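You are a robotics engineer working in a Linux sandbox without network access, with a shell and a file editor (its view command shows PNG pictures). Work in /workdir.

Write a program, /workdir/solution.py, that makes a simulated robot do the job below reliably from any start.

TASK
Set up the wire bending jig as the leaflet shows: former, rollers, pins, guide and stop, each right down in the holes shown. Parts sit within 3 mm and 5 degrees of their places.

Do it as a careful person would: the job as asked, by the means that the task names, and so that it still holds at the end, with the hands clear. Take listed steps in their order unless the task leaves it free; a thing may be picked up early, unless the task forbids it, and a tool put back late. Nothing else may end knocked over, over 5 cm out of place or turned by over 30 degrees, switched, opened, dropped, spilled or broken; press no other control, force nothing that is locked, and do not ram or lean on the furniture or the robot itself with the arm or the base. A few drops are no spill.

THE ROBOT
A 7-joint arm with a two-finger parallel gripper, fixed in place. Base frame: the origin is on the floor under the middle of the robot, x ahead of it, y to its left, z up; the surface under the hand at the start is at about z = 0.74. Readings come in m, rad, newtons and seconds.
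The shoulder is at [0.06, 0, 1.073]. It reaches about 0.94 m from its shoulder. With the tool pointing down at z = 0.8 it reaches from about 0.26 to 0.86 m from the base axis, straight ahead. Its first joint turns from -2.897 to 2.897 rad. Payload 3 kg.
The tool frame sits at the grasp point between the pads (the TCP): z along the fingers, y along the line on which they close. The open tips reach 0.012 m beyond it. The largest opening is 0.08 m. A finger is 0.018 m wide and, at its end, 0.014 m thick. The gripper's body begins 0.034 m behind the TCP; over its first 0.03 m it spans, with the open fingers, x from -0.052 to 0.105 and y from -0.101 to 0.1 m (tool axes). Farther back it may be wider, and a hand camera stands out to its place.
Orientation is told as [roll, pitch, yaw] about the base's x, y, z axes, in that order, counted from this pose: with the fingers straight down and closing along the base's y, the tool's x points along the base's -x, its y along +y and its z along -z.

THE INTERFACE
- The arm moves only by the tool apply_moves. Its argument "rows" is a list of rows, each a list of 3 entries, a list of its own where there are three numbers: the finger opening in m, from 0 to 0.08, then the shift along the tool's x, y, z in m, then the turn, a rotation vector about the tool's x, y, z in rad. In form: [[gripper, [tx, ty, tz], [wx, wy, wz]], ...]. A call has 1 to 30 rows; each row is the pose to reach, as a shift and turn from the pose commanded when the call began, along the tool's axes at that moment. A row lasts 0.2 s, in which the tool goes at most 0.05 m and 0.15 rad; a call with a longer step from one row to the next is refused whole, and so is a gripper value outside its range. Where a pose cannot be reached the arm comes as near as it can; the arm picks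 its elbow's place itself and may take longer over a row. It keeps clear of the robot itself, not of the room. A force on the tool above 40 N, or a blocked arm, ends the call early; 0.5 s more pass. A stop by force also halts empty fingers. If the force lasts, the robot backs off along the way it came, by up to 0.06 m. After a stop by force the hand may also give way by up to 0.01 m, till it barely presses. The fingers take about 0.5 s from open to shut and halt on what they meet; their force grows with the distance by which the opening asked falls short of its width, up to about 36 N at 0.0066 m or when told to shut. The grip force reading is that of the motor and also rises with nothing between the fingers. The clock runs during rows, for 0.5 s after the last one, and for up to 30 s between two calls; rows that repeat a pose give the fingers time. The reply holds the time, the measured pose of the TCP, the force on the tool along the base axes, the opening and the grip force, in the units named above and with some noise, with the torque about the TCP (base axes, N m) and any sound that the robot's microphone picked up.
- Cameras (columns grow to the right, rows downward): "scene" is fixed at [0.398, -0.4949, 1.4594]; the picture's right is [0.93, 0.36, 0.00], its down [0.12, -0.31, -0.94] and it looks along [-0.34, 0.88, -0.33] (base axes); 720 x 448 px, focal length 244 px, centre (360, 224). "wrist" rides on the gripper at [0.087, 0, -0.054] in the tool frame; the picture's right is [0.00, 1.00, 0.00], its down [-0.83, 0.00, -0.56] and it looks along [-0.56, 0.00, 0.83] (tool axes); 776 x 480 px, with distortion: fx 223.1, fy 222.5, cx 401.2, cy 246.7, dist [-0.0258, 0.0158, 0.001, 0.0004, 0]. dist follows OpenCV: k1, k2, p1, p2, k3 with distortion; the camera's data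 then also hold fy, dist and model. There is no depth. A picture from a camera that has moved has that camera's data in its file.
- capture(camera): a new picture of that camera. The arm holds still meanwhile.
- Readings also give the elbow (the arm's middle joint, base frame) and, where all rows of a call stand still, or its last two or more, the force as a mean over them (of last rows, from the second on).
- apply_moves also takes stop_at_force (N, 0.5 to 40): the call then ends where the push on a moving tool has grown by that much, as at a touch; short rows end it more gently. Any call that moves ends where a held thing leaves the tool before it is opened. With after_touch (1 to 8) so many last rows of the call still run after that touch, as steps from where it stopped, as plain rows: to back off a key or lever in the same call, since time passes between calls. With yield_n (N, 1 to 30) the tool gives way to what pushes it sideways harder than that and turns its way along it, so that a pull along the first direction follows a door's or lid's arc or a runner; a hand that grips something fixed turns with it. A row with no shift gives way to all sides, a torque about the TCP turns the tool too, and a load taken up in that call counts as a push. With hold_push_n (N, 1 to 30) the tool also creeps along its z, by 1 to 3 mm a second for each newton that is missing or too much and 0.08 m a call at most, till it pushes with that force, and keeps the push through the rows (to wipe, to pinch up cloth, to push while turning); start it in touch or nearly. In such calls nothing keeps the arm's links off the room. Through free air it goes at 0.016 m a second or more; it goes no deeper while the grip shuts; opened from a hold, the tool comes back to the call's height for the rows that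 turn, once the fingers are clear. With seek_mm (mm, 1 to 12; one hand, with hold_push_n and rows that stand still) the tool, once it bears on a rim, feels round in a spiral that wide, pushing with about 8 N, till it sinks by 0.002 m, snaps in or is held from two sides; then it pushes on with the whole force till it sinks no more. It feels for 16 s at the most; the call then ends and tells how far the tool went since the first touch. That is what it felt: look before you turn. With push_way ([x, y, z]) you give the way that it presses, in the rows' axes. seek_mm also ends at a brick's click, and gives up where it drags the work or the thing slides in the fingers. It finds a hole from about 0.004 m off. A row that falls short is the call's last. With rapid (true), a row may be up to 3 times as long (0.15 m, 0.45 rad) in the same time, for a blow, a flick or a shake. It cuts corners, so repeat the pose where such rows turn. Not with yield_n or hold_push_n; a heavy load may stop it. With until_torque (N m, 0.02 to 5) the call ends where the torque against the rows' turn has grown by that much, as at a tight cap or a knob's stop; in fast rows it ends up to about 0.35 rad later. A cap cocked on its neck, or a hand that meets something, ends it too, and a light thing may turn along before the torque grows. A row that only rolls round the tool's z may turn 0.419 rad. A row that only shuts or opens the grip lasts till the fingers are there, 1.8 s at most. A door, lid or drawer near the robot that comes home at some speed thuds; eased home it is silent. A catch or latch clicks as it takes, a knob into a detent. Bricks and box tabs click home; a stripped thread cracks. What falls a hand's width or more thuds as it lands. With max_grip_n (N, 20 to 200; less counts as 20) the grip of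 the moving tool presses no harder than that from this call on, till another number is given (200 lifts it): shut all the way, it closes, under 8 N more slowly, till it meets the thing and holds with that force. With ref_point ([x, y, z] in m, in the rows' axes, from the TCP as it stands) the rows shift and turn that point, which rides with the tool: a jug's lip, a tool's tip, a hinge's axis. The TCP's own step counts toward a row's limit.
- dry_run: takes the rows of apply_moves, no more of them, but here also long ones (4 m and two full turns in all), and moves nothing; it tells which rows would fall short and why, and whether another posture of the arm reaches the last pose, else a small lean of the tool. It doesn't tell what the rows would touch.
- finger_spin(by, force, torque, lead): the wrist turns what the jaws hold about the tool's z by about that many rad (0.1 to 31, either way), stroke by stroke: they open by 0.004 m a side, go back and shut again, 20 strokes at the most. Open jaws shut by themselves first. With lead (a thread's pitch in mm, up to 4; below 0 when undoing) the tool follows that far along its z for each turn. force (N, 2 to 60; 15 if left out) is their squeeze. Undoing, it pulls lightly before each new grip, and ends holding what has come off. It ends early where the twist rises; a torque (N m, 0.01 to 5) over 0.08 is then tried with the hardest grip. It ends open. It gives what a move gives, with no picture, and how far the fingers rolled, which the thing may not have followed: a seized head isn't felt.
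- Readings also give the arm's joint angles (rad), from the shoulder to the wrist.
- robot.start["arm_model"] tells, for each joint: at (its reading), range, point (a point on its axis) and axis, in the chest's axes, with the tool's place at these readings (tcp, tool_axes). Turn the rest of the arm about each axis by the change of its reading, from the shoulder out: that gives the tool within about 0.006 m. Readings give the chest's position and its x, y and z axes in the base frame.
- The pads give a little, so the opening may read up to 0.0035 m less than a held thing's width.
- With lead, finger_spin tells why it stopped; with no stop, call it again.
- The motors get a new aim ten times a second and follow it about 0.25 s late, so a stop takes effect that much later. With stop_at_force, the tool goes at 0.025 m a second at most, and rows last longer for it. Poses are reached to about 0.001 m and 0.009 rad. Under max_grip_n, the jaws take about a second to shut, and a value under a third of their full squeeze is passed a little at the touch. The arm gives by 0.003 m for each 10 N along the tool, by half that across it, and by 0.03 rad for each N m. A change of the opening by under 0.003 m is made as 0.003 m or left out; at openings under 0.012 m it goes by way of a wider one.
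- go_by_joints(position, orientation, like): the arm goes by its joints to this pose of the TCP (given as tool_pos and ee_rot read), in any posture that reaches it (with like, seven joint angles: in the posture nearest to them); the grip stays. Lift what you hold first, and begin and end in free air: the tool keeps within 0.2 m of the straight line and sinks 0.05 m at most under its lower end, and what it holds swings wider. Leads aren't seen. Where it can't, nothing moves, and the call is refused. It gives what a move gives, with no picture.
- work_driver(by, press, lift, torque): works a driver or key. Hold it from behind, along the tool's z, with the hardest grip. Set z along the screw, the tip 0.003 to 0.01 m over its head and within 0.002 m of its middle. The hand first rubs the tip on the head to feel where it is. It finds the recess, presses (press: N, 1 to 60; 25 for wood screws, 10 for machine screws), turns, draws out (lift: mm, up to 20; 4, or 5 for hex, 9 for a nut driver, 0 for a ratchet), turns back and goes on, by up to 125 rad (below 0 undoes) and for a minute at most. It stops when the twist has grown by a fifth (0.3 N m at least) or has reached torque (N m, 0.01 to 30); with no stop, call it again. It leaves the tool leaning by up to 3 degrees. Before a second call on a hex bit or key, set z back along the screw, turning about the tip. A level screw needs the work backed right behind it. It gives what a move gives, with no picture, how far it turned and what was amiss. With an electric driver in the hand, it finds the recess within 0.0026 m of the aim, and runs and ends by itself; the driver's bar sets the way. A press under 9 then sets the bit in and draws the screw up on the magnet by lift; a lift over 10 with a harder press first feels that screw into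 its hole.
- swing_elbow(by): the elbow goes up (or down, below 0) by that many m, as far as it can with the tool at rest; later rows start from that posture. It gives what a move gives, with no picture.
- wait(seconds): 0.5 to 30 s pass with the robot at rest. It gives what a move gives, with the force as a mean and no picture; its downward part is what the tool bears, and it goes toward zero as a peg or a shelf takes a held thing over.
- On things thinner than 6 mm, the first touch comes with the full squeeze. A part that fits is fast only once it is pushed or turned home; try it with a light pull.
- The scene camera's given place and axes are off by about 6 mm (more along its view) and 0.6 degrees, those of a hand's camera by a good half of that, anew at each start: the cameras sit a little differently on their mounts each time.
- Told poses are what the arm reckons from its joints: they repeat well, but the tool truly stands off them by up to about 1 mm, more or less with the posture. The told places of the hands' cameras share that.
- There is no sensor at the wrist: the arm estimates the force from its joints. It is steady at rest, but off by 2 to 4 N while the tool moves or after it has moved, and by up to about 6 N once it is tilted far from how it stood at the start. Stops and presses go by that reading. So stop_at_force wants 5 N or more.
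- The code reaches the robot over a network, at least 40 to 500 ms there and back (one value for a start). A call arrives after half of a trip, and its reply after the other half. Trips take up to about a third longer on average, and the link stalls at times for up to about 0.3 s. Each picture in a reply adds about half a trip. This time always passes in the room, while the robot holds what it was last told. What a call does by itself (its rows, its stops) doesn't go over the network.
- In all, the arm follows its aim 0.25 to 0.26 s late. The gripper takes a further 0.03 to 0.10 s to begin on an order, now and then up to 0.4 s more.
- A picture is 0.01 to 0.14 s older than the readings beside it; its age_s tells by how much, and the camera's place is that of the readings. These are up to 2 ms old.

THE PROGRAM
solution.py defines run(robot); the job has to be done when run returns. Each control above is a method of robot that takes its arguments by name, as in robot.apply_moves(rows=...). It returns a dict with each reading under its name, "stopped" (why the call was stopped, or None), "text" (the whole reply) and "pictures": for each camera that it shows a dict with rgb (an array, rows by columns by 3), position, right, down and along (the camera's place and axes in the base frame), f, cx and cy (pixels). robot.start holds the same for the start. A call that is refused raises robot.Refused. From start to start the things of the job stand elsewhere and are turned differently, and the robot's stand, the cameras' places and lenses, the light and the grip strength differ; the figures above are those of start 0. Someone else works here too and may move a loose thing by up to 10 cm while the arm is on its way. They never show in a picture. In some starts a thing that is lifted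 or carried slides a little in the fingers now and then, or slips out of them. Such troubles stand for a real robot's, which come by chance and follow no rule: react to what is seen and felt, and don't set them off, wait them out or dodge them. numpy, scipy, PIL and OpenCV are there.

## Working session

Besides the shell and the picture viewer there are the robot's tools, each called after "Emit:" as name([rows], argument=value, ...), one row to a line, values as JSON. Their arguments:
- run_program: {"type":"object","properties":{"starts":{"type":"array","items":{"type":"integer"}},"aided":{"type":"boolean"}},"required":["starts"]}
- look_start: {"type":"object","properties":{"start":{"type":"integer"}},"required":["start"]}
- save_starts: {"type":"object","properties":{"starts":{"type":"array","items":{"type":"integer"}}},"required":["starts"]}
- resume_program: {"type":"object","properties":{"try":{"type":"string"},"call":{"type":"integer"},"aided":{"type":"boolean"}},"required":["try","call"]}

Start 0 reads:
t: 0.0
tool_pos: [0.2242, 0.3446, 1.0773]
ee_rot: [0.0, 0.0, 0.0]
ft_force: [0.0, 0.0, 0.0]
torque: [0.0, 0.0, 0.0]
grip_width: 0.08
grasp_force: 0.1
joint angles: [1.11, -0.518, 0.014, 2.569, 0.009, 1.091, 1.119]
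elbow: [0.0211, -0.0761, 1.3878]
chest position: [0.0001, -0.0, 1.073]
chest axes: [[1.0, 0.0, 0.0], [0.0, 1.0, 0.0], [0.0, 0.0, 1.0]]
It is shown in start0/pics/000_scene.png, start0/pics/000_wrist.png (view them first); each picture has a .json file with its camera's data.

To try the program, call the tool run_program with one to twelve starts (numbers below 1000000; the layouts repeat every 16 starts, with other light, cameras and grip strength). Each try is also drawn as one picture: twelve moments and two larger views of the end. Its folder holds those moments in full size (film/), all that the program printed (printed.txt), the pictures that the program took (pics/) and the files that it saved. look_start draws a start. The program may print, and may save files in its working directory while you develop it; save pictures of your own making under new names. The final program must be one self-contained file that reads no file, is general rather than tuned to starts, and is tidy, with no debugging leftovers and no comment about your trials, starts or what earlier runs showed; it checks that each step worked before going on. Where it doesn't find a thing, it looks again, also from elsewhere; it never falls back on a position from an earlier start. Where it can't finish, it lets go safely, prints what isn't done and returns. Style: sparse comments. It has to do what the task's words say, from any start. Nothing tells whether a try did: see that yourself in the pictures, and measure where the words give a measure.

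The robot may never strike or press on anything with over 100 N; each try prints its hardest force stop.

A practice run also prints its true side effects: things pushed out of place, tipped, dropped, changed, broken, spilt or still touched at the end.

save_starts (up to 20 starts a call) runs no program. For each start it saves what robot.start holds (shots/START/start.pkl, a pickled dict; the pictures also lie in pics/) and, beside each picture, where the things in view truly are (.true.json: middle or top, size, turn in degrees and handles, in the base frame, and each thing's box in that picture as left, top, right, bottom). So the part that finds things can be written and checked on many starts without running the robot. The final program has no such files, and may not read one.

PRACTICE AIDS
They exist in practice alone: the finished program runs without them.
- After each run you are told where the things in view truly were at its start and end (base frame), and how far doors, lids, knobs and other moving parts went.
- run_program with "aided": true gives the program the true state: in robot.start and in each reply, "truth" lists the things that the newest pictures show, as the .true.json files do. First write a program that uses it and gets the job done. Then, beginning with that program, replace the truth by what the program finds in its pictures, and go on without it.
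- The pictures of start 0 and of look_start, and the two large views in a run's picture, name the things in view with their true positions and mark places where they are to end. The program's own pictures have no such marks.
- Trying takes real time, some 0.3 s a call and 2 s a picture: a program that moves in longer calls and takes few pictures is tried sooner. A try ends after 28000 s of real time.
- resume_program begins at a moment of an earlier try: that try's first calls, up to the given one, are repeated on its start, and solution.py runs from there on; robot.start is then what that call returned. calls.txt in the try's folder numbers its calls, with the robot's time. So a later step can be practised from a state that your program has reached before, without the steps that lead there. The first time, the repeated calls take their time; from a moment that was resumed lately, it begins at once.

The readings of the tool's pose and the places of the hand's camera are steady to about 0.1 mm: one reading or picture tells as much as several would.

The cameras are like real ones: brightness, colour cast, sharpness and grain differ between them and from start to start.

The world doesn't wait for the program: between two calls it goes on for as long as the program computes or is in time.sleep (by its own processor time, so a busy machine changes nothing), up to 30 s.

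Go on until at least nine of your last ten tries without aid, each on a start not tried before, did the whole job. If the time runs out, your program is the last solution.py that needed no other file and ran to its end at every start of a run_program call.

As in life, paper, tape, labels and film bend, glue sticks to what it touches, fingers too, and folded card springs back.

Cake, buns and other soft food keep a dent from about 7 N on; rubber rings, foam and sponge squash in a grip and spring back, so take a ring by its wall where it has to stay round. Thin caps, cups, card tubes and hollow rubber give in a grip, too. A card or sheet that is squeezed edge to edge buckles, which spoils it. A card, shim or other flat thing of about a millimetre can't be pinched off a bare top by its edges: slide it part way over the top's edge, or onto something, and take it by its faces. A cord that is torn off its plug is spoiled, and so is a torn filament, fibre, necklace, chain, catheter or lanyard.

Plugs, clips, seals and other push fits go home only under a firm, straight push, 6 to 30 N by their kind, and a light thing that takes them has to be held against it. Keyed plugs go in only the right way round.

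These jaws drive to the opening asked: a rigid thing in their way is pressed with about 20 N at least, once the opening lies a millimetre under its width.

```bash
cd /workdir; ls -laR . | head -50; cat start0/pics/*.json; nproc; free -g; python3 -c "import cv2, scipy, numpy; print(cv2.__version__, scipy.__version__, numpy.__version__)"
```

```text
.:
total 16
drwxr-xr-x  4 agent agent 4096 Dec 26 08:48 .
drwxr-xr-x 22 root  root  4096 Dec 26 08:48 ..
drwxr-xr-x  2 agent agent 4096 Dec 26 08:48 pics
drwxr-xr-x  3 agent agent 4096 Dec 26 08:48 start0

./pics:
total 8
drwxr-xr-x 2 agent agent 4096 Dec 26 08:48 .
drwxr-xr-x 4 agent agent 4096 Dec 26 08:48 ..

./start0:
total 12
drwxr-xr-x 3 agent agent 4096 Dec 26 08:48 .
drwxr-xr-x 4 agent agent 4096 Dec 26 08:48 ..
drwxr-xr-x 2 agent agent 4096 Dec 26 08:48 pics

./start0/pics:
total 932
drwxr-xr-x 2 agent agent   4096 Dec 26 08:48 .
drwxr-xr-x 3 agent agent   4096 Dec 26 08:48 ..
-rw-r--r-- 1 agent agent    196 Jan  1  1970 000_scene.json
-rw-r--r-- 1 agent agent 455159 Jan  1  1970 000_scene.png
-rw-r--r-- 1 agent agent    274 Jan  1  1970 000_wrist.json
-rw-r--r-- 1 agent agent 475307 Jan  1  1970 000_wrist.png
{"position": [0.398, -0.4949, 1.4594], "right": [0.9322, 0.362, 0.0], "down": [0.1197, -0.3082, -0.9437], "along": [-0.3417, 0.8797, -0.3307], "f": 243.5, "cx": 360.0, "cy": 224.0, "age_s": 0.082}{"position": [0.1376, 0.3445, 1.1328], "right": [-0.0009, 1.0, -0.0008], "down": [0.8269, 0.0012, 0.5622], "along": [0.5623, -0.0002, -0.8269], "f": 223.1, "cx": 401.2, "cy": 246.7, "fy": 222.5, "dist": [-0.0258, 0.0158, 0.001, 0.0004, 0], "model": "radial", "age_s": 0.098}2
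               total        used        free      shared  buff/cache   available
Mem:               3           0           3           0           0           3
Swap:              0           0           0
4.12.0 1.16.1 2.3.5
```

View /workdir/start0/pics/000_scene.png

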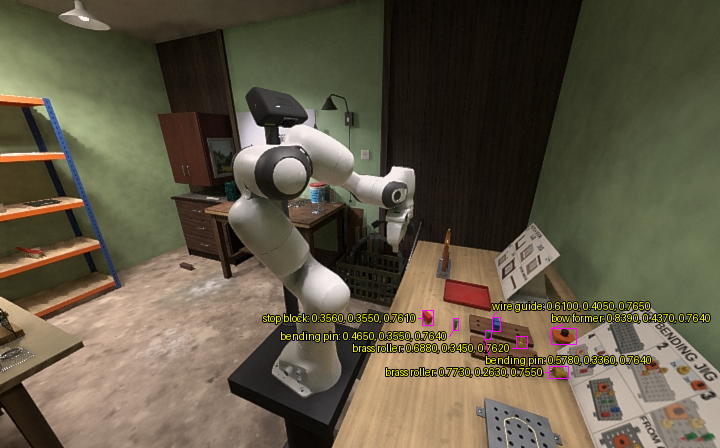

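View /workdir/start0/pics/000_wrist.png

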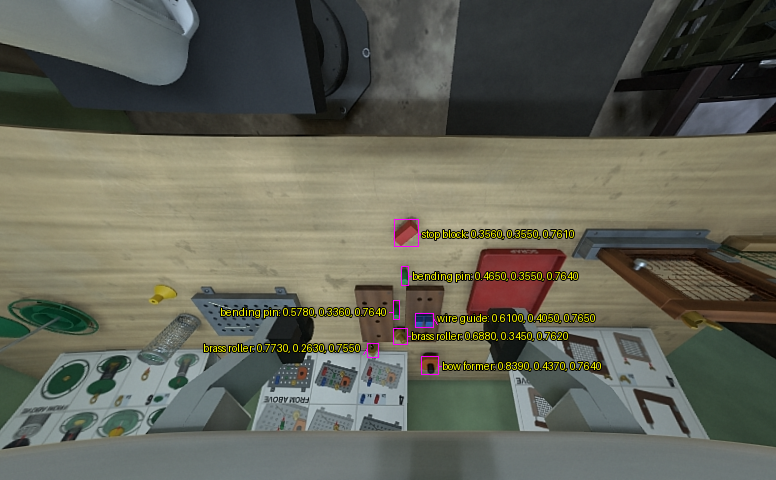

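Emit:
save_starts(starts=[0,1,2,3,4,5,6,7,8,9,10,11,12,13,14,15])

```text
shots/0: start.pkl, pics/000_scene.true.json, pics/000_wrist.true.json
shots/1: start.pkl, pics/000_scene.true.json, pics/000_wrist.true.json
shots/2: start.pkl, pics/000_scene.true.json, pics/000_wrist.true.json
shots/3: start.pkl, pics/000_scene.true.json, pics/000_wrist.true.json
shots/4: start.pkl, pics/000_scene.true.json, pics/000_wrist.true.json
shots/5: start.pkl, pics/000_scene.true.json, pics/000_wrist.true.json
shots/6: start.pkl, pics/000_scene.true.json, pics/000_wrist.true.json
shots/7: start.pkl, pics/000_scene.true.json, pics/000_wrist.true.json
shots/8: start.pkl, pics/000_scene.true.json, pics/000_wrist.true.json
shots/9: start.pkl, pics/000_scene.true.json, pics/000_wrist.true.json
shots/10: start.pkl, pics/000_scene.true.json, pics/000_wrist.true.json
shots/11: start.pkl, pics/000_scene.true.json, pics/000_wrist.true.json
shots/12: start.pkl, pics/000_scene.true.json, pics/000_wrist.true.json
shots/13: start.pkl, pics/000_scene.true.json, pics/000_wrist.true.json
shots/14: start.pkl, pics/000_scene.true.json, pics/000_wrist.true.json
shots/15: start.pkl, pics/000_scene.true.json, pics/000_wrist.true.json
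```

```bash
cd /workdir; ls -R shots/0; cat shots/0/pics/000_wrist.true.json; echo; cat shots/0/pics/000_scene.true.json; python3 -c "
import pickle
d=pickle.load(open('shots/0/start.pkl','rb'))
for k,v in d.items():
    if k=='pictures':
        for c,p in v.items():
            print(c,{a:(b if a!='rgb' else b.shape) for a,b in p.items()})
    else: print(k,repr(v))
"
```

```text
shots/0:
pics
start.pkl

shots/0/pics:
000_scene.json
000_scene.png
000_scene.true.json
000_wrist.json
000_wrist.png
000_wrist.true.json
{"time_s": 0.0, "things": [{"name": "bow former", "centre": [0.839, 0.437, 0.764], "size": [0.053, 0.065, 0.048], "yaw": 88.0, "tilt": 0, "foot_top_z": [0.74, 0.788], "box": [421, 356, 438, 374]}, {"name": "brass roller", "centre": [0.773, 0.263, 0.755], "size": [0.031, 0.031, 0.048], "yaw": 94.0, "tilt": 92, "foot_top_z": [0.733, 0.777], "box": [367, 343, 378, 357]}, {"name": "brass roller", "centre": [0.688, 0.345, 0.762], "size": [0.031, 0.031, 0.048], "yaw": -140.0, "tilt": 31, "foot_top_z": [0.731, 0.794], "box": [393, 328, 407, 344]}, {"name": "bending pin", "centre": [0.465, 0.355, 0.764], "size": [0.015, 0.015, 0.048], "yaw": 145.0, "tilt": 0, "foot_top_z": [0.74, 0.788], "box": [401, 266, 408, 285]}, {"name": "bending pin", "centre": [0.578, 0.336, 0.764], "size": [0.015, 0.015, 0.048], "yaw": -151.0, "tilt": 0, "foot_top_z": [0.74, 0.788], "box": [393, 300, 399, 319]}, {"name": "wire guide", "centre": [0.61, 0.405, 0.765], "size": [0.044, 0.02, 0.042], "yaw": -90.0, "tilt": 0, "foot_top_z": [0.744, 0.786], "box": [415, 313, 433, 327]}, {"name": "stop block", "centre": [0.356, 0.355, 0.761], "size": [0.044, 0.02, 0.042], "yaw": 134.0, "tilt": 0, "foot_top_z": [0.74, 0.782], "box": [394, 219, 418, 246]}]}
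{"time_s": 0.0, "things": [{"name": "bow former", "centre": [0.839, 0.437, 0.764], "size": [0.053, 0.065, 0.048], "yaw": 88.0, "tilt": 0, "foot_top_z": [0.74, 0.788], "box": [551, 328, 576, 344]}, {"name": "brass roller", "centre": [0.773, 0.263, 0.755], "size": [0.031, 0.031, 0.048], "yaw": 94.0, "tilt": 92, "foot_top_z": [0.733, 0.777], "box": [549, 366, 568, 378]}, {"name": "brass roller", "centre": [0.688, 0.345, 0.762], "size": [0.031, 0.031, 0.048], "yaw": -140.0, "tilt": 31, "foot_top_z": [0.731, 0.794], "box": [516, 336, 527, 348]}, {"name": "bending pin", "centre": [0.465, 0.355, 0.764], "size": [0.015, 0.015, 0.048], "yaw": 145.0, "tilt": 0, "foot_top_z": [0.74, 0.788], "box": [453, 318, 458, 330]}, {"name": "bending pin", "centre": [0.578, 0.336, 0.764], "size": [0.015, 0.015, 0.048], "yaw": -151.0, "tilt": 0, "foot_top_z": [0.74, 0.788], "box": [485, 330, 491, 339]}, {"name": "wire guide", "centre": [0.61, 0.405, 0.765], "size": [0.044, 0.02, 0.042], "yaw": -90.0, "tilt": 0, "foot_top_z": [0.744, 0.786], "box": [492, 317, 500, 331]}, {"name": "stop block", "centre": [0.356, 0.355, 0.761], "size": [0.044, 0.02, 0.042], "yaw": 134.0, "tilt": 0, "foot_top_z": [0.74, 0.782], "box": [422, 310, 433, 325]}]}stopped None
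text 't: 0.0\ntool_pos: [0.2242, 0.3446, 1.0773]\nee_rot: [0.0, 0.0, 0.0]\nft_force: [0.0, 0.0, 0.0]\ntorque: [0.0, 0.0, 0.0]\ngrip_width: 0.08\ngrasp_force: 0.1\njoint angles: [1.11, -0.518, 0.014, 2.569, 0.009, 1.091, 1.119]\nelbow: [0.0211, -0.0761, 1.3878]\nchest position: [0.0001, -0.0, 1.073]\nchest axes: [[1.0, 0.0, 0.0], [0.0, 1.0, 0.0], [0.0, 0.0, 1.0]]'
t 0.0
tool_pos [0.2242, 0.3446, 1.0773]
ee_rot [0.0, 0.0, 0.0]
ft_force [0.0, 0.0, 0.0]
torque [0.0, 0.0, 0.0]
grip_width 0.08
grasp_force 0.1
joint angles [1.11, -0.518, 0.014, 2.569, 0.009, 1.091, 1.119]
elbow [0.0211, -0.0761, 1.3878]
chest position [0.0001, -0.0, 1.073]
chest axes [[1.0, 0.0, 0.0], [0.0, 1.0, 0.0], [0.0, 0.0, 1.0]]
scene {'position': array([ 0.398 , -0.4949,  1.4594]), 'right': array([0.9322, 0.362 , 0.    ]), 'down': array([ 0.1197, -0.3082, -0.9437]), 'along': array([-0.3417,  0.8797, -0.3307]), 'f': 243.5, 'cx': 360.0, 'cy': 224.0, 'age_s': 0.082, 'rgb': (448, 720, 3)}
wrist {'position': array([0.1376, 0.3445, 1.1328]), 'right': array([-9.e-04,  1.e+00, -8.e-04]), 'down': array([0.8269, 0.0012, 0.5622]), 'along': array([ 5.623e-01, -2.000e-04, -8.269e-01]), 'f': 223.1, 'cx': 401.2, 'cy': 246.7, 'fy': 222.5, 'dist': array([-0.0258,  0.0158,  0.001 ,  0.0004,  0.    ]), 'model': 'radial', 'age_s': 0.098, 'rgb': (480, 776, 3)}
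arm_model {'at': [1.11003, -0.51906, 0.01466, 2.5693, 0.00873, 1.0917, 1.11841], 'range': [[-2.86234, 2.86234], [-1.72788, 1.72788], [-2.86234, 2.86234], [0.10472, 3.03687], [-2.86234, 2.86234], [-0.57596, 3.12414], [-3.64774, 2.07694]], 'point': [[0.06, 0.0, 0.0], [0.06, 0.0, 0.0], [-0.0097, -0.1404, 0.2744], [0.0211, -0.0757, 0.3153], [0.1859, 0.2653, 0.2114], [0.1859, 0.2653, 0.2114], [0.2242, 0.3445, 0.1044]], 'axis': [[0.0, 0.0, 1.0], [-0.8957, 0.4447, 0.0], [-0.2206, -0.4444, 0.8682], [-0.9012, 0.4333, -0.0072], [0.3875, 0.7982, -0.4612], [-0.8995, 0.4369, 0.0005], [-0.0006, 0.0001, -1.0]], 'slides': [False, False, False, False, False, False, False], 'tcp': [0.2242, 0.3445, 0.0044], 'tool_axes': [[-1.0, -0.0002, 0.0006], [-0.0002, 1.0, 0.0001], [-0.0006, 0.0001, -1.0]]}
```

```bash
cd /workdir; python3 -c "
import pickle,json,numpy as np,cv2
for s in range(16):
    d=pickle.load(open(f'shots/{s}/start.pkl','rb'))
    print(s,d['tool_pos'],d['ee_rot'],d['joint angles'],d['chest position'], d['pictures']['scene']['position'],d['pictures']['scene']['along'],d['pictures']['scene']['f'],d['pictures']['wrist']['f'],d['pictures']['wrist']['rgb'].shape)
    seen={}
    for c in ['wrist','scene']:
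        for t in json.load(open(f'shots/{s}/pics/000_{c}.true.json'))['things']:
            seen[(t['name'],tuple(t['centre']))]=t
    for t in seen.values(): print('    ',t['name'],t['centre'],t['size'],t['yaw'],t['tilt'],t['foot_top_z'])
import os
os.makedirs('v',exist_ok=True)
for c in ['wrist','scene']:
  for k in range(4):
    ims=[pickle.load(open(f'shots/{s}/start.pkl','rb'))['pictures'][c]['rgb'] for s in range(4*k,4*k+4)]
    im=np.vstack([np.hstack(ims[:2]),np.hstack(ims[2:])])
    cv2.imwrite(f'v/{c}{k}.png',im[...,::-1])
"
```

```text
0 [0.2242, 0.3446, 1.0773] [0.0, 0.0, 0.0] [1.11, -0.518, 0.014, 2.569, 0.009, 1.091, 1.119] [0.0001, -0.0, 1.073] [ 0.398  -0.4949  1.4594] [-0.3417  0.8797 -0.3307] 243.5 223.1 (480, 776, 3)
     bow former [0.839, 0.437, 0.764] [0.053, 0.065, 0.048] 88.0 0 [0.74, 0.788]
     brass roller [0.773, 0.263, 0.755] [0.031, 0.031, 0.048] 94.0 92 [0.733, 0.777]
     brass roller [0.688, 0.345, 0.762] [0.031, 0.031, 0.048] -140.0 31 [0.731, 0.794]
     bending pin [0.465, 0.355, 0.764] [0.015, 0.015, 0.048] 145.0 0 [0.74, 0.788]
     bending pin [0.578, 0.336, 0.764] [0.015, 0.015, 0.048] -151.0 0 [0.74, 0.788]
     wire guide [0.61, 0.405, 0.765] [0.044, 0.02, 0.042] -90.0 0 [0.744, 0.786]
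     stop block [0.356, 0.355, 0.761] [0.044, 0.02, 0.042] 134.0 0 [0.74, 0.782]
1 [0.4083, 0.2144, 1.0603] [0.0, 0.0, 0.0] [0.55, -0.408, 0.002, 2.524, 0.0, 1.026, 0.552] [-0.0001, -0.0, 1.0732] [0.4021 0.6461 1.4585] [ 0.352  -0.6675 -0.6561] 294.9 223.1 (480, 776, 3)
     bow former [0.735, 0.21, 0.768] [0.053, 0.065, 0.048] -90.0 0 [0.744, 0.792]
     brass roller [0.817, 0.115, 0.758] [0.031, 0.031, 0.048] 151.0 72 [0.733, 0.782]
     brass roller [0.712, -0.005, 0.755] [0.031, 0.031, 0.048] 178.0 92 [0.737, 0.773]
     bending pin [0.523, 0.143, 0.764] [0.015, 0.015, 0.048] 67.0 0 [0.74, 0.788]
     bending pin [0.531, 0.031, 0.764] [0.015, 0.015, 0.048] -11.0 0 [0.74, 0.788]
     wire guide [0.691, 0.146, 0.758] [0.044, 0.02, 0.042] 3.0 45 [0.735, 0.781]
     stop block [0.847, 0.28, 0.761] [0.044, 0.02, 0.042] 177.0 0 [0.74, 0.782]
     wing nut [0.445, 0.551, 0.937] [0.038, 0.018, 0.022] -90.0 0 [0.926, 0.948]
     scrap tray [0.56, 0.405, 0.752] [0.175, 0.2, 0.024] -90.0 0 [0.74, 0.764]
2 [0.4428, 0.1446, 1.0209] [0.0, -0.001, 0.0] [0.361, -0.356, 0.0, 2.587, 0.0, 0.913, 0.361] [-0.0001, -0.0001, 1.073] [ 0.4033 -0.6461  1.4941] [ 0.5549  0.6717 -0.4909] 366.1 223.1 (480, 776, 3)
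     bow former [0.685, 0.16, 0.768] [0.053, 0.065, 0.048] -90.0 0 [0.744, 0.792]
     brass roller [0.663, -0.069, 0.755] [0.031, 0.031, 0.048] 169.0 110 [0.727, 0.783]
     brass roller [0.635, 0.036, 0.768] [0.031, 0.031, 0.048] -90.0 0 [0.744, 0.792]
     bending pin [0.475, 0.095, 0.764] [0.015, 0.015, 0.048] -71.0 0 [0.74, 0.788]
     bending pin [0.561, -0.065, 0.764] [0.015, 0.015, 0.048] 153.0 0 [0.74, 0.788]
     wire guide [0.616, 0.095, 0.761] [0.044, 0.02, 0.042] 4.0 0 [0.74, 0.782]
     stop block [0.74, 0.216, 0.761] [0.044, 0.02, 0.042] -168.0 0 [0.74, 0.782]
     scrap tray [0.51, 0.355, 0.752] [0.175, 0.2, 0.024] -90.0 0 [0.74, 0.764]
3 [0.4596, -0.1553, 0.9866] [0.0, 0.0, 0.0] [0.365, -0.314, -0.74, 2.562, -0.286, 0.836, -0.155] [-0.0, -0.0001, 1.073] [0.2236 0.4982 1.298 ] [ 0.6169 -0.302  -0.7268] 272.9 223.1 (480, 776, 3)
     bow former [0.685, 0.36, 0.768] [0.053, 0.065, 0.048] -90.0 0 [0.744, 0.792]
     brass roller [0.777, 0.197, 0.755] [0.031, 0.031, 0.048] -79.0 92 [0.737, 0.773]
     brass roller [0.599, 0.294, 0.764] [0.031, 0.031, 0.048] -82.0 0 [0.74, 0.788]
     bending pin [0.621, 0.151, 0.764] [0.015, 0.015, 0.048] 40.0 0 [0.74, 0.788]
     bending pin [0.674, 0.1, 0.764] [0.015, 0.015, 0.048] 122.0 0 [0.74, 0.788]
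     wire guide [0.61, 0.355, 0.765] [0.044, 0.02, 0.042] -90.0 0 [0.744, 0.786]
     stop block [0.886, 0.332, 0.761] [0.044, 0.02, 0.042] -28.0 0 [0.74, 0.782]
     feeder cone [0.545, -0.285, 0.757] [0.046, 0.046, 0.033] -90.0 0 [0.74, 0.773]
     mesh tube [0.655, -0.285, 0.795] [0.056, 0.056, 0.11] -90.0 0 [0.74, 0.85]
4 [0.5262, -0.082, 1.0157] [0.002, 0.002, 0.0] [0.257, -0.164, -0.424, 2.393, -0.086, 0.904, -0.11] [-0.0, -0.0, 1.0728] [0.4004 0.6456 1.3042] [ 0.0742 -0.7574 -0.6487] 321.4 223.1 (480, 776, 3)
     bow former [0.785, 0.36, 0.768] [0.053, 0.065, 0.048] -90.0 0 [0.744, 0.792]
     brass roller [0.847, 0.249, 0.764] [0.031, 0.031, 0.048] 86.0 0 [0.74, 0.788]
     brass roller [0.766, 0.296, 0.761] [0.031, 0.031, 0.048] -21.0 40 [0.729, 0.792]
     bending pin [0.673, 0.299, 0.758] [0.015, 0.015, 0.048] 33.0 50 [0.735, 0.782]
     bending pin [0.665, 0.208, 0.768] [0.015, 0.015, 0.048] -90.0 0 [0.744, 0.792]
     wire guide [0.718, 0.426, 0.761] [0.044, 0.02, 0.042] 152.0 0 [0.74, 0.782]
     stop block [0.511, 0.257, 0.761] [0.044, 0.02, 0.042] -154.0 0 [0.74, 0.782]
     feeder cone [0.645, -0.285, 0.757] [0.046, 0.046, 0.033] -90.0 0 [0.74, 0.773]
     mesh tube [0.755, -0.285, 0.795] [0.056, 0.056, 0.11] -90.0 0 [0.74, 0.85]
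5 [0.4804, -0.1226, 1.0703] [0.0, 0.0, 0.0] [-0.117, -0.332, -0.159, 2.424, -0.059, 1.045, -0.236] [-0.0002, -0.0001, 1.0728] [ 0.2202 -0.4956  1.2976] [ 0.0461  0.7566 -0.6522] 358.7 223.1 (480, 776, 3)
     bow former [0.775, 0.323, 0.763] [0.053, 0.065, 0.048] 139.0 26 [0.727, 0.799]
     brass roller [0.796, 0.124, 0.764] [0.031, 0.031, 0.048] -157.0 0 [0.74, 0.788]
     brass roller [0.658, 0.042, 0.755] [0.031, 0.031, 0.048] -11.0 110 [0.727, 0.783]
     bending pin [0.566, 0.004, 0.764] [0.015, 0.015, 0.048] 85.0 0 [0.74, 0.788]
     bending pin [0.615, 0.108, 0.768] [0.015, 0.015, 0.048] -90.0 0 [0.744, 0.792]
     wire guide [0.654, 0.319, 0.763] [0.044, 0.02, 0.042] -77.0 7 [0.739, 0.786]
     stop block [0.493, -0.068, 0.761] [0.044, 0.02, 0.042] 142.0 0 [0.74, 0.782]
     feeder cone [0.595, -0.385, 0.757] [0.046, 0.046, 0.033] -90.0 0 [0.74, 0.773]
     mesh tube [0.705, -0.385, 0.795] [0.056, 0.056, 0.11] -90.0 0 [0.74, 0.85]
6 [0.3748, 0.308, 1.0228] [0.0, 0.0, 0.0] [0.763, -0.26, 0.01, 2.491, 0.003, 0.913, 0.771] [-0.0, 0.0, 1.073] [0.0544 0.6493 1.2985] [ 0.741  -0.12   -0.6607] 317.4 223.1 (480, 776, 3)
     bow former [0.685, 0.36, 0.768] [0.053, 0.065, 0.048] -90.0 0 [0.744, 0.792]
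     brass roller [0.7, 0.167, 0.764] [0.031, 0.031, 0.048] -33.0 0 [0.74, 0.788]
     brass roller [0.667, 0.296, 0.76] [0.031, 0.031, 0.048] 124.0 41 [0.729, 0.792]
     bending pin [0.542, 0.299, 0.758] [0.015, 0.015, 0.048] -168.0 50 [0.735, 0.781]
     bending pin [0.381, 0.188, 0.764] [0.015, 0.015, 0.048] -64.0 0 [0.74, 0.788]
     wire guide [0.643, 0.43, 0.761] [0.044, 0.02, 0.042] -45.0 0 [0.74, 0.782]
     stop block [0.758, 0.26, 0.761] [0.044, 0.02, 0.042] 61.0 0 [0.74, 0.782]
     scrap tray [0.51, 0.555, 0.752] [0.175, 0.2, 0.024] -90.0 0 [0.74, 0.764]
     wing nut [0.395, 0.701, 0.937] [0.038, 0.018, 0.022] -90.0 0 [0.926, 0.948]
7 [0.3905, 0.1546, 0.9824] [0.0, 0.0, 0.002] [0.412, -0.435, 0.028, 2.766, 0.016, 0.81, 0.424] [-0.0, -0.0, 1.0731] [ 0.4032 -0.6466  1.2988] [ 0.545   0.5945 -0.5913] 359.8 223.1 (480, 776, 3)
     bow former [0.685, 0.41, 0.768] [0.053, 0.065, 0.048] -90.0 0 [0.744, 0.792]
     brass roller [0.7, 0.286, 0.768] [0.031, 0.031, 0.048] -90.0 0 [0.744, 0.792]
     brass roller [0.661, 0.343, 0.763] [0.031, 0.031, 0.048] 52.0 28 [0.732, 0.794]
     bending pin [0.409, 0.362, 0.764] [0.015, 0.015, 0.048] -119.0 0 [0.74, 0.788]
     bending pin [0.603, 0.23, 0.764] [0.015, 0.015, 0.048] -19.0 0 [0.74, 0.788]
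     wire guide [0.622, 0.479, 0.761] [0.044, 0.02, 0.042] -146.0 0 [0.74, 0.782]
     stop block [0.734, 0.52, 0.761] [0.044, 0.02, 0.042] 112.0 0 [0.74, 0.782]
8 [0.3866, 0.1387, 1.0775] [0.0, 0.0, 0.0] [0.463, -0.614, -0.056, 2.639, -0.035, 1.117, 0.433] [-0.0, 0.0001, 1.0731] [0.4031 0.4969 1.3331] [ 0.5258 -0.5244 -0.6697] 343.3 223.1 (480, 776, 3)
     bow former [0.685, 0.26, 0.768] [0.053, 0.065, 0.048] -90.0 0 [0.744, 0.792]
     brass roller [0.722, 0.011, 0.764] [0.031, 0.031, 0.048] -130.0 0 [0.74, 0.788]
     brass roller [0.635, 0.136, 0.768] [0.031, 0.031, 0.048] -90.0 0 [0.744, 0.792]
     bending pin [0.41, 0.139, 0.764] [0.015, 0.015, 0.048] -114.0 0 [0.74, 0.788]
     bending pin [0.581, 0.052, 0.764] [0.015, 0.015, 0.048] -175.0 0 [0.74, 0.788]
     wire guide [0.61, 0.255, 0.765] [0.044, 0.02, 0.042] -90.0 0 [0.744, 0.786]
     stop block [0.876, 0.225, 0.761] [0.044, 0.02, 0.042] 31.0 0 [0.74, 0.782]
9 [0.3907, -0.0892, 1.054] [0.0, 0.0, 0.0] [-0.246, -0.635, -0.016, 2.716, -0.01, 1.061, -0.255] [-0.0, -0.0001, 1.0732] [ 0.2193 -0.6447  1.3   ] [-0.1221  0.9081 -0.4006] 311.9 223.1 (480, 776, 3)
     bow former [0.735, 0.31, 0.768] [0.053, 0.065, 0.048] -90.0 0 [0.744, 0.792]
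     brass roller [0.701, 0.074, 0.764] [0.031, 0.031, 0.048] -113.0 0 [0.74, 0.788]
     brass roller [0.645, 0.245, 0.763] [0.031, 0.031, 0.048] -172.0 30 [0.732, 0.793]
     bending pin [0.573, 0.241, 0.764] [0.015, 0.015, 0.048] -6.0 0 [0.74, 0.788]
     bending pin [0.501, -0.02, 0.764] [0.015, 0.015, 0.048] 101.0 0 [0.74, 0.788]
     wire guide [0.66, 0.305, 0.765] [0.044, 0.02, 0.042] -90.0 0 [0.744, 0.786]
     stop block [0.533, 0.177, 0.75] [0.044, 0.02, 0.042] 67.0 90 [0.74, 0.76]
     feeder cone [0.595, -0.335, 0.757] [0.046, 0.046, 0.033] -90.0 0 [0.74, 0.773]
10 [0.4122, 0.3782, 1.0197] [0.0, 0.002, -0.003] [0.81, -0.031, 0.01, 2.248, 0.002, 0.927, 0.824] [0.0001, 0.0001, 1.073] [ 0.0545 -0.6485  1.459 ] [ 0.7759  0.2607 -0.5745] 286.5 223.1 (480, 776, 3)
     bow former [0.735, 0.41, 0.768] [0.053, 0.065, 0.048] -90.0 0 [0.744, 0.792]
     brass roller [0.75, 0.286, 0.768] [0.031, 0.031, 0.048] -90.0 0 [0.744, 0.792]
     brass roller [0.662, 0.196, 0.755] [0.031, 0.031, 0.048] -171.0 110 [0.727, 0.783]
     bending pin [0.535, 0.383, 0.747] [0.015, 0.015, 0.048] -89.0 90 [0.737, 0.758]
     bending pin [0.528, 0.24, 0.764] [0.015, 0.015, 0.048] -118.0 0 [0.74, 0.788]
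     wire guide [0.66, 0.405, 0.765] [0.044, 0.02, 0.042] -90.0 0 [0.744, 0.786]
     stop block [0.808, 0.275, 0.761] [0.044, 0.02, 0.042] 48.0 0 [0.74, 0.782]
     wing nut [0.445, 0.751, 0.937] [0.038, 0.018, 0.022] -90.0 0 [0.926, 0.948]
     scrap tray [0.56, 0.605, 0.752] [0.175, 0.2, 0.024] -90.0 0 [0.74, 0.764]
11 [0.4827, 0.0473, 1.0536] [0.0, 0.0, 0.0] [0.093, -0.349, 0.017, 2.489, 0.007, 1.002, 0.106] [-0.0001, 0.0001, 1.0729] [0.2216 0.4951 1.2986] [ 0.2781 -0.8301 -0.4833] 276.4 223.1 (480, 776, 3)
     bow former [0.747, 0.196, 0.765] [0.053, 0.065, 0.048] 161.0 9 [0.736, 0.795]
     brass roller [0.74, 0.058, 0.764] [0.031, 0.031, 0.048] 127.0 0 [0.74, 0.788]
     brass roller [0.596, 0.059, 0.764] [0.031, 0.031, 0.048] -142.0 0 [0.74, 0.788]
     bending pin [0.565, 0.158, 0.768] [0.015, 0.015, 0.048] -90.0 0 [0.744, 0.792]
     bending pin [0.47, -0.047, 0.764] [0.015, 0.015, 0.048] 75.0 0 [0.74, 0.788]
     wire guide [0.636, 0.195, 0.757] [0.044, 0.02, 0.042] -180.0 45 [0.735, 0.779]
     stop block [0.481, 0.107, 0.75] [0.044, 0.02, 0.042] -91.0 90 [0.74, 0.76]
12 [0.3941, -0.0916, 1.078] [0.0, 0.0, 0.0] [-0.253, -0.644, -0.014, 2.658, -0.009, 1.127, -0.26] [-0.0001, 0.0001, 1.0729] [ 0.4014 -0.4951  1.2985] [ 0.2453  0.8325 -0.4969] 352.6 223.1 (480, 776, 3)
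     bow former [0.712, 0.372, 0.764] [0.053, 0.065, 0.048] 55.0 0 [0.74, 0.788]
     brass roller [0.693, 0.192, 0.76] [0.031, 0.031, 0.048] -38.0 41 [0.728, 0.793]
     brass roller [0.628, 0.195, 0.763] [0.031, 0.031, 0.048] -127.0 28 [0.732, 0.794]
     bending pin [0.469, 0.207, 0.764] [0.015, 0.015, 0.048] 33.0 0 [0.74, 0.788]
     bending pin [0.434, 0.091, 0.764] [0.015, 0.015, 0.048] -46.0 0 [0.74, 0.788]
     wire guide [0.61, 0.255, 0.765] [0.044, 0.02, 0.042] -90.0 0 [0.744, 0.786]
     stop block [0.561, 0.198, 0.765] [0.044, 0.02, 0.042] -35.0 0 [0.744, 0.786]
13 [0.4581, 0.2987, 0.9961] [0.0, 0.0, 0.0] [0.642, -0.052, 0.002, 2.339, 0.0, 0.855, 0.644] [-0.0001, 0.0, 1.0731] [ 0.0546 -0.4986  1.4591] [ 0.7931  0.2407 -0.5595] 276.2 223.1 (480, 776, 3)
     bow former [0.735, 0.36, 0.768] [0.053, 0.065, 0.048] -90.0 0 [0.744, 0.792]
     brass roller [0.732, 0.162, 0.764] [0.031, 0.031, 0.048] -143.0 0 [0.74, 0.788]
     brass roller [0.601, 0.075, 0.764] [0.031, 0.031, 0.048] 145.0 0 [0.74, 0.788]
     bending pin [0.437, 0.165, 0.764] [0.015, 0.015, 0.048] 3.0 0 [0.74, 0.788]
     bending pin [0.488, 0.189, 0.764] [0.015, 0.015, 0.048] -46.0 0 [0.74, 0.788]
     wire guide [0.649, 0.293, 0.757] [0.044, 0.02, 0.042] 0.0 45 [0.735, 0.779]
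     stop block [0.421, 0.373, 0.761] [0.044, 0.02, 0.042] -126.0 0 [0.74, 0.782]
     scrap tray [0.56, 0.555, 0.752] [0.175, 0.2, 0.024] -90.0 0 [0.74, 0.764]
     wing nut [0.445, 0.701, 0.937] [0.038, 0.018, 0.022] -90.0 0 [0.926, 0.948]
14 [0.4848, 0.0056, 1.0389] [0.0, 0.0, 0.0] [0.019, -0.332, -0.005, 2.513, -0.002, 0.96, 0.016] [-0.0001, 0.0001, 1.073] [0.0513 0.6456 1.2986] [ 0.2189 -0.7439 -0.6315] 312.1 223.1 (480, 776, 3)
     bow former [0.735, 0.36, 0.768] [0.053, 0.065, 0.048] -90.0 0 [0.744, 0.792]
     brass roller [0.75, 0.236, 0.768] [0.031, 0.031, 0.048] -90.0 0 [0.744, 0.792]
     brass roller [0.647, 0.153, 0.755] [0.031, 0.031, 0.048] 173.0 92 [0.734, 0.777]
     bending pin [0.474, 0.189, 0.764] [0.015, 0.015, 0.048] -167.0 0 [0.74, 0.788]
     bending pin [0.571, 0.101, 0.764] [0.015, 0.015, 0.048] -22.0 0 [0.74, 0.788]
     wire guide [0.66, 0.355, 0.765] [0.044, 0.02, 0.042] -90.0 0 [0.744, 0.786]
     stop block [0.627, 0.105, 0.761] [0.044, 0.02, 0.042] -84.0 0 [0.74, 0.782]
     feeder cone [0.595, -0.285, 0.757] [0.046, 0.046, 0.033] -90.0 0 [0.74, 0.773]
     mesh tube [0.705, -0.285, 0.795] [0.056, 0.056, 0.11] -90.0 0 [0.74, 0.85]
15 [0.5097, 0.182, 1.0071] [0.0, 0.0, 0.0] [0.38, -0.105, 0.005, 2.368, 0.0, 0.878, 0.386] [-0.0002, 0.0001, 1.073] [ 0.2239 -0.6486  1.4582] [ 0.673   0.2355 -0.7011] 287.6 223.1 (480, 776, 3)
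     bow former [0.735, 0.26, 0.768] [0.053, 0.065, 0.048] -90.0 0 [0.744, 0.792]
     brass roller [0.75, 0.136, 0.768] [0.031, 0.031, 0.048] -90.0 0 [0.744, 0.792]
     brass roller [0.713, -0.004, 0.764] [0.031, 0.031, 0.048] -9.0 0 [0.74, 0.788]
     bending pin [0.59, 0.074, 0.764] [0.015, 0.015, 0.048] -136.0 0 [0.74, 0.788]
     bending pin [0.605, 0.015, 0.764] [0.015, 0.015, 0.048] 29.0 0 [0.74, 0.788]
     wire guide [0.657, 0.192, 0.758] [0.044, 0.02, 0.042] 3.0 45 [0.735, 0.781]
     stop block [0.418, 0.018, 0.761] [0.044, 0.02, 0.042] 46.0 0 [0.74, 0.782]
     scrap tray [0.56, 0.455, 0.752] [0.175, 0.2, 0.024] -90.0 0 [0.74, 0.764]
```

View /workdir/v/wrist0.png

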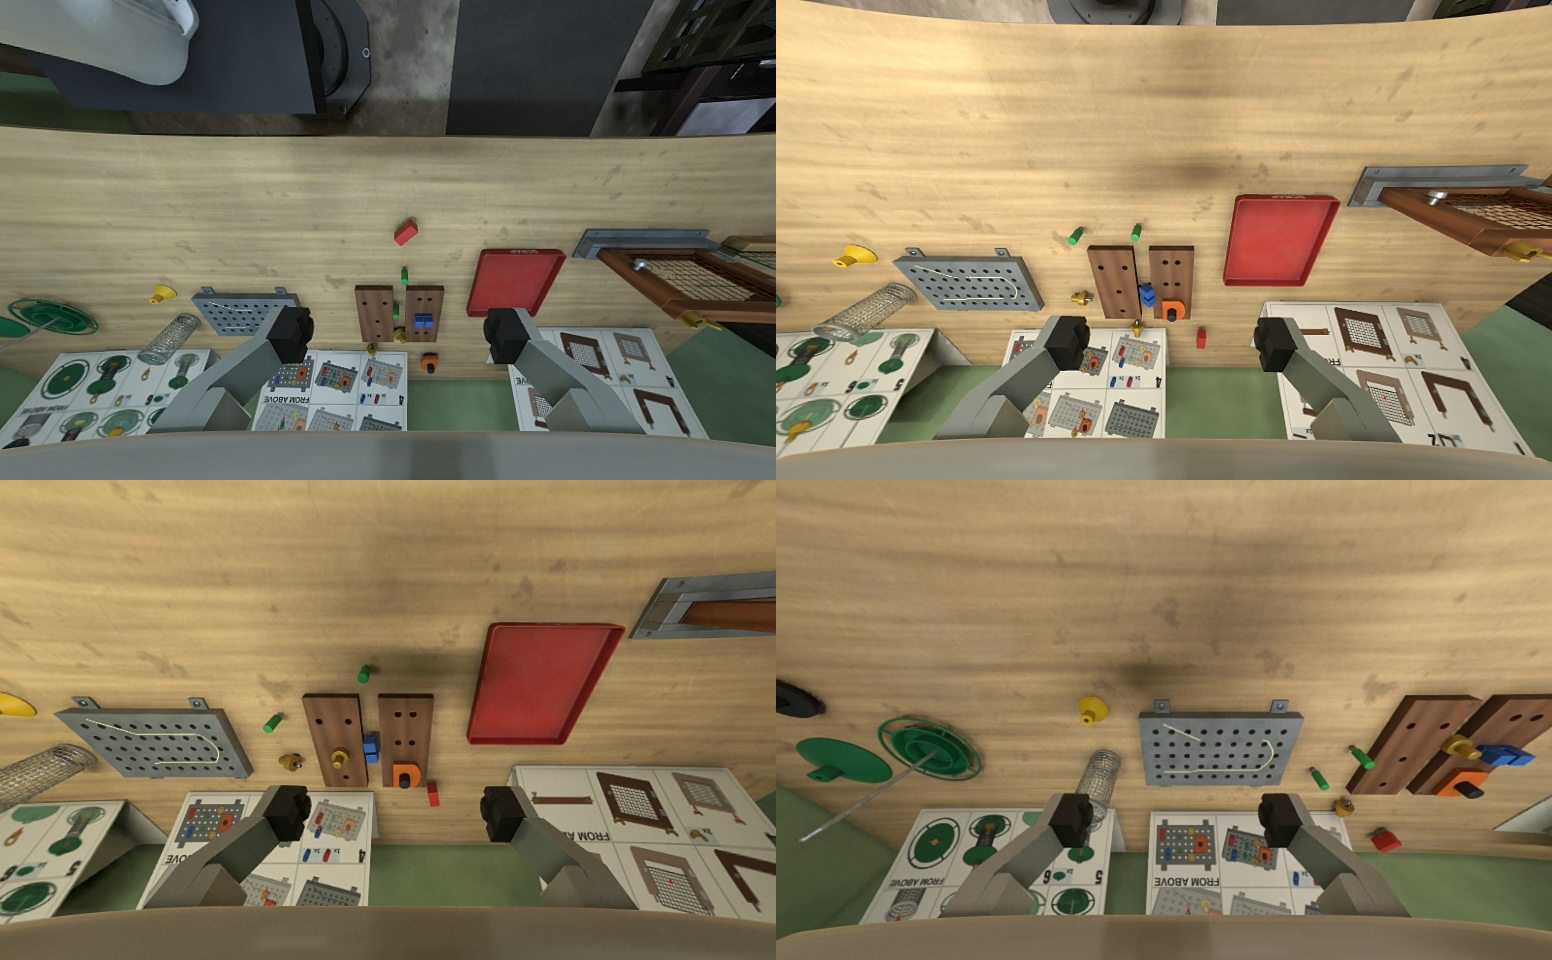

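View /workdir/v/scene0.png

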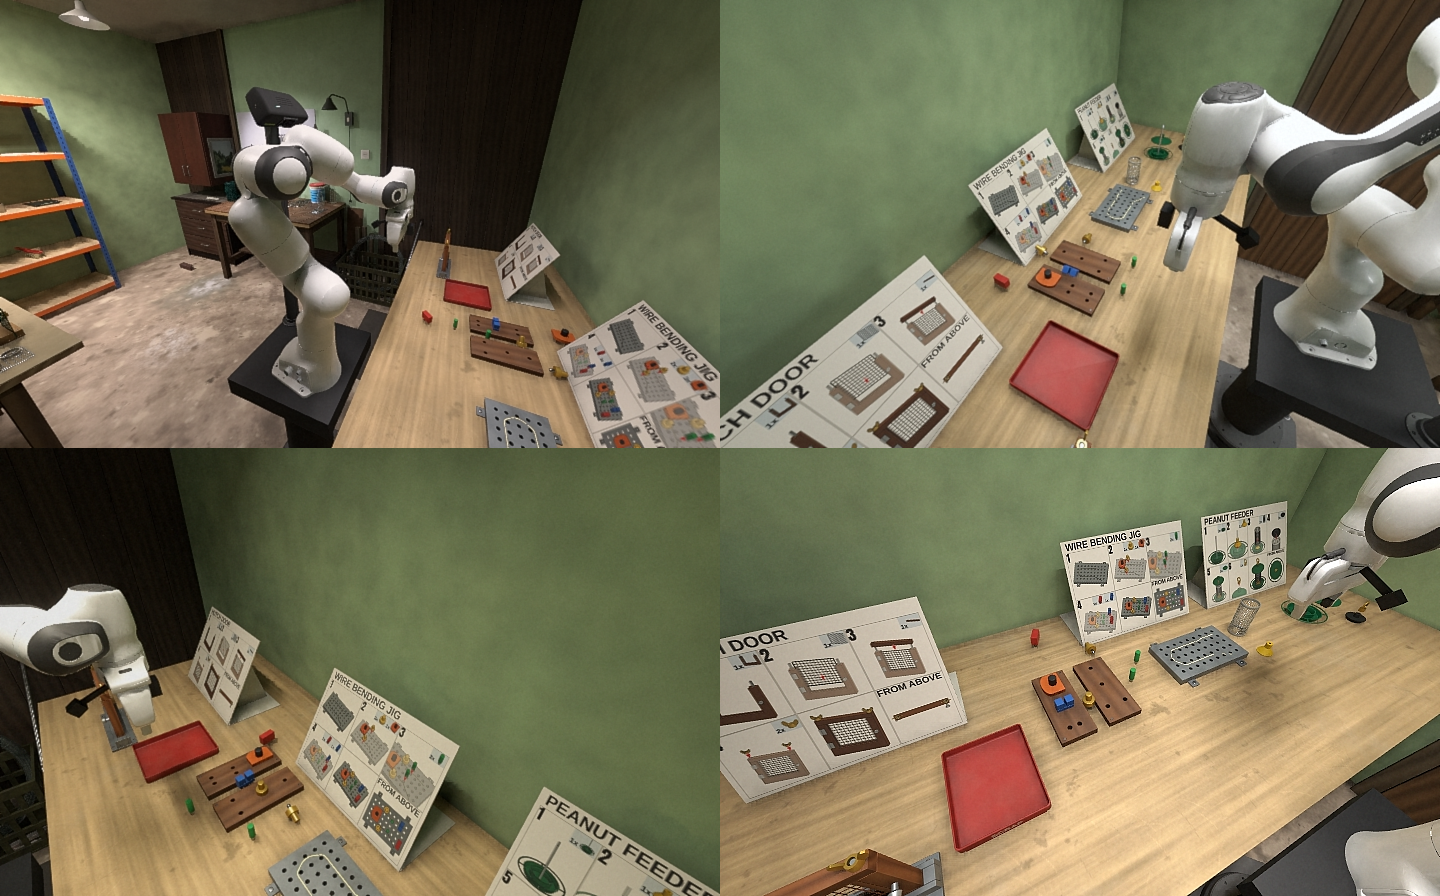

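Emit:
look_start(start=2)

```text
t: 0.0
tool_pos: [0.4428, 0.1446, 1.0209]
ee_rot: [0.0, -0.001, 0.0]
ft_force: [0.0, 0.0, 0.0]
torque: [0.0, 0.0, 0.0]
grip_width: 0.08
grasp_force: 0.0
joint angles: [0.361, -0.356, 0.0, 2.587, 0.0, 0.913, 0.361]
elbow: [0.029, -0.0118, 1.398]
chest position: [-0.0001, -0.0001, 1.073]
chest axes: [[1.0, 0.0, 0.0], [0.0, 1.0, 0.0], [0.0, 0.0, 1.0]]
pictures: runs/002_start2/pics/000_scene.png, runs/002_start2/pics/000_wrist.png
```

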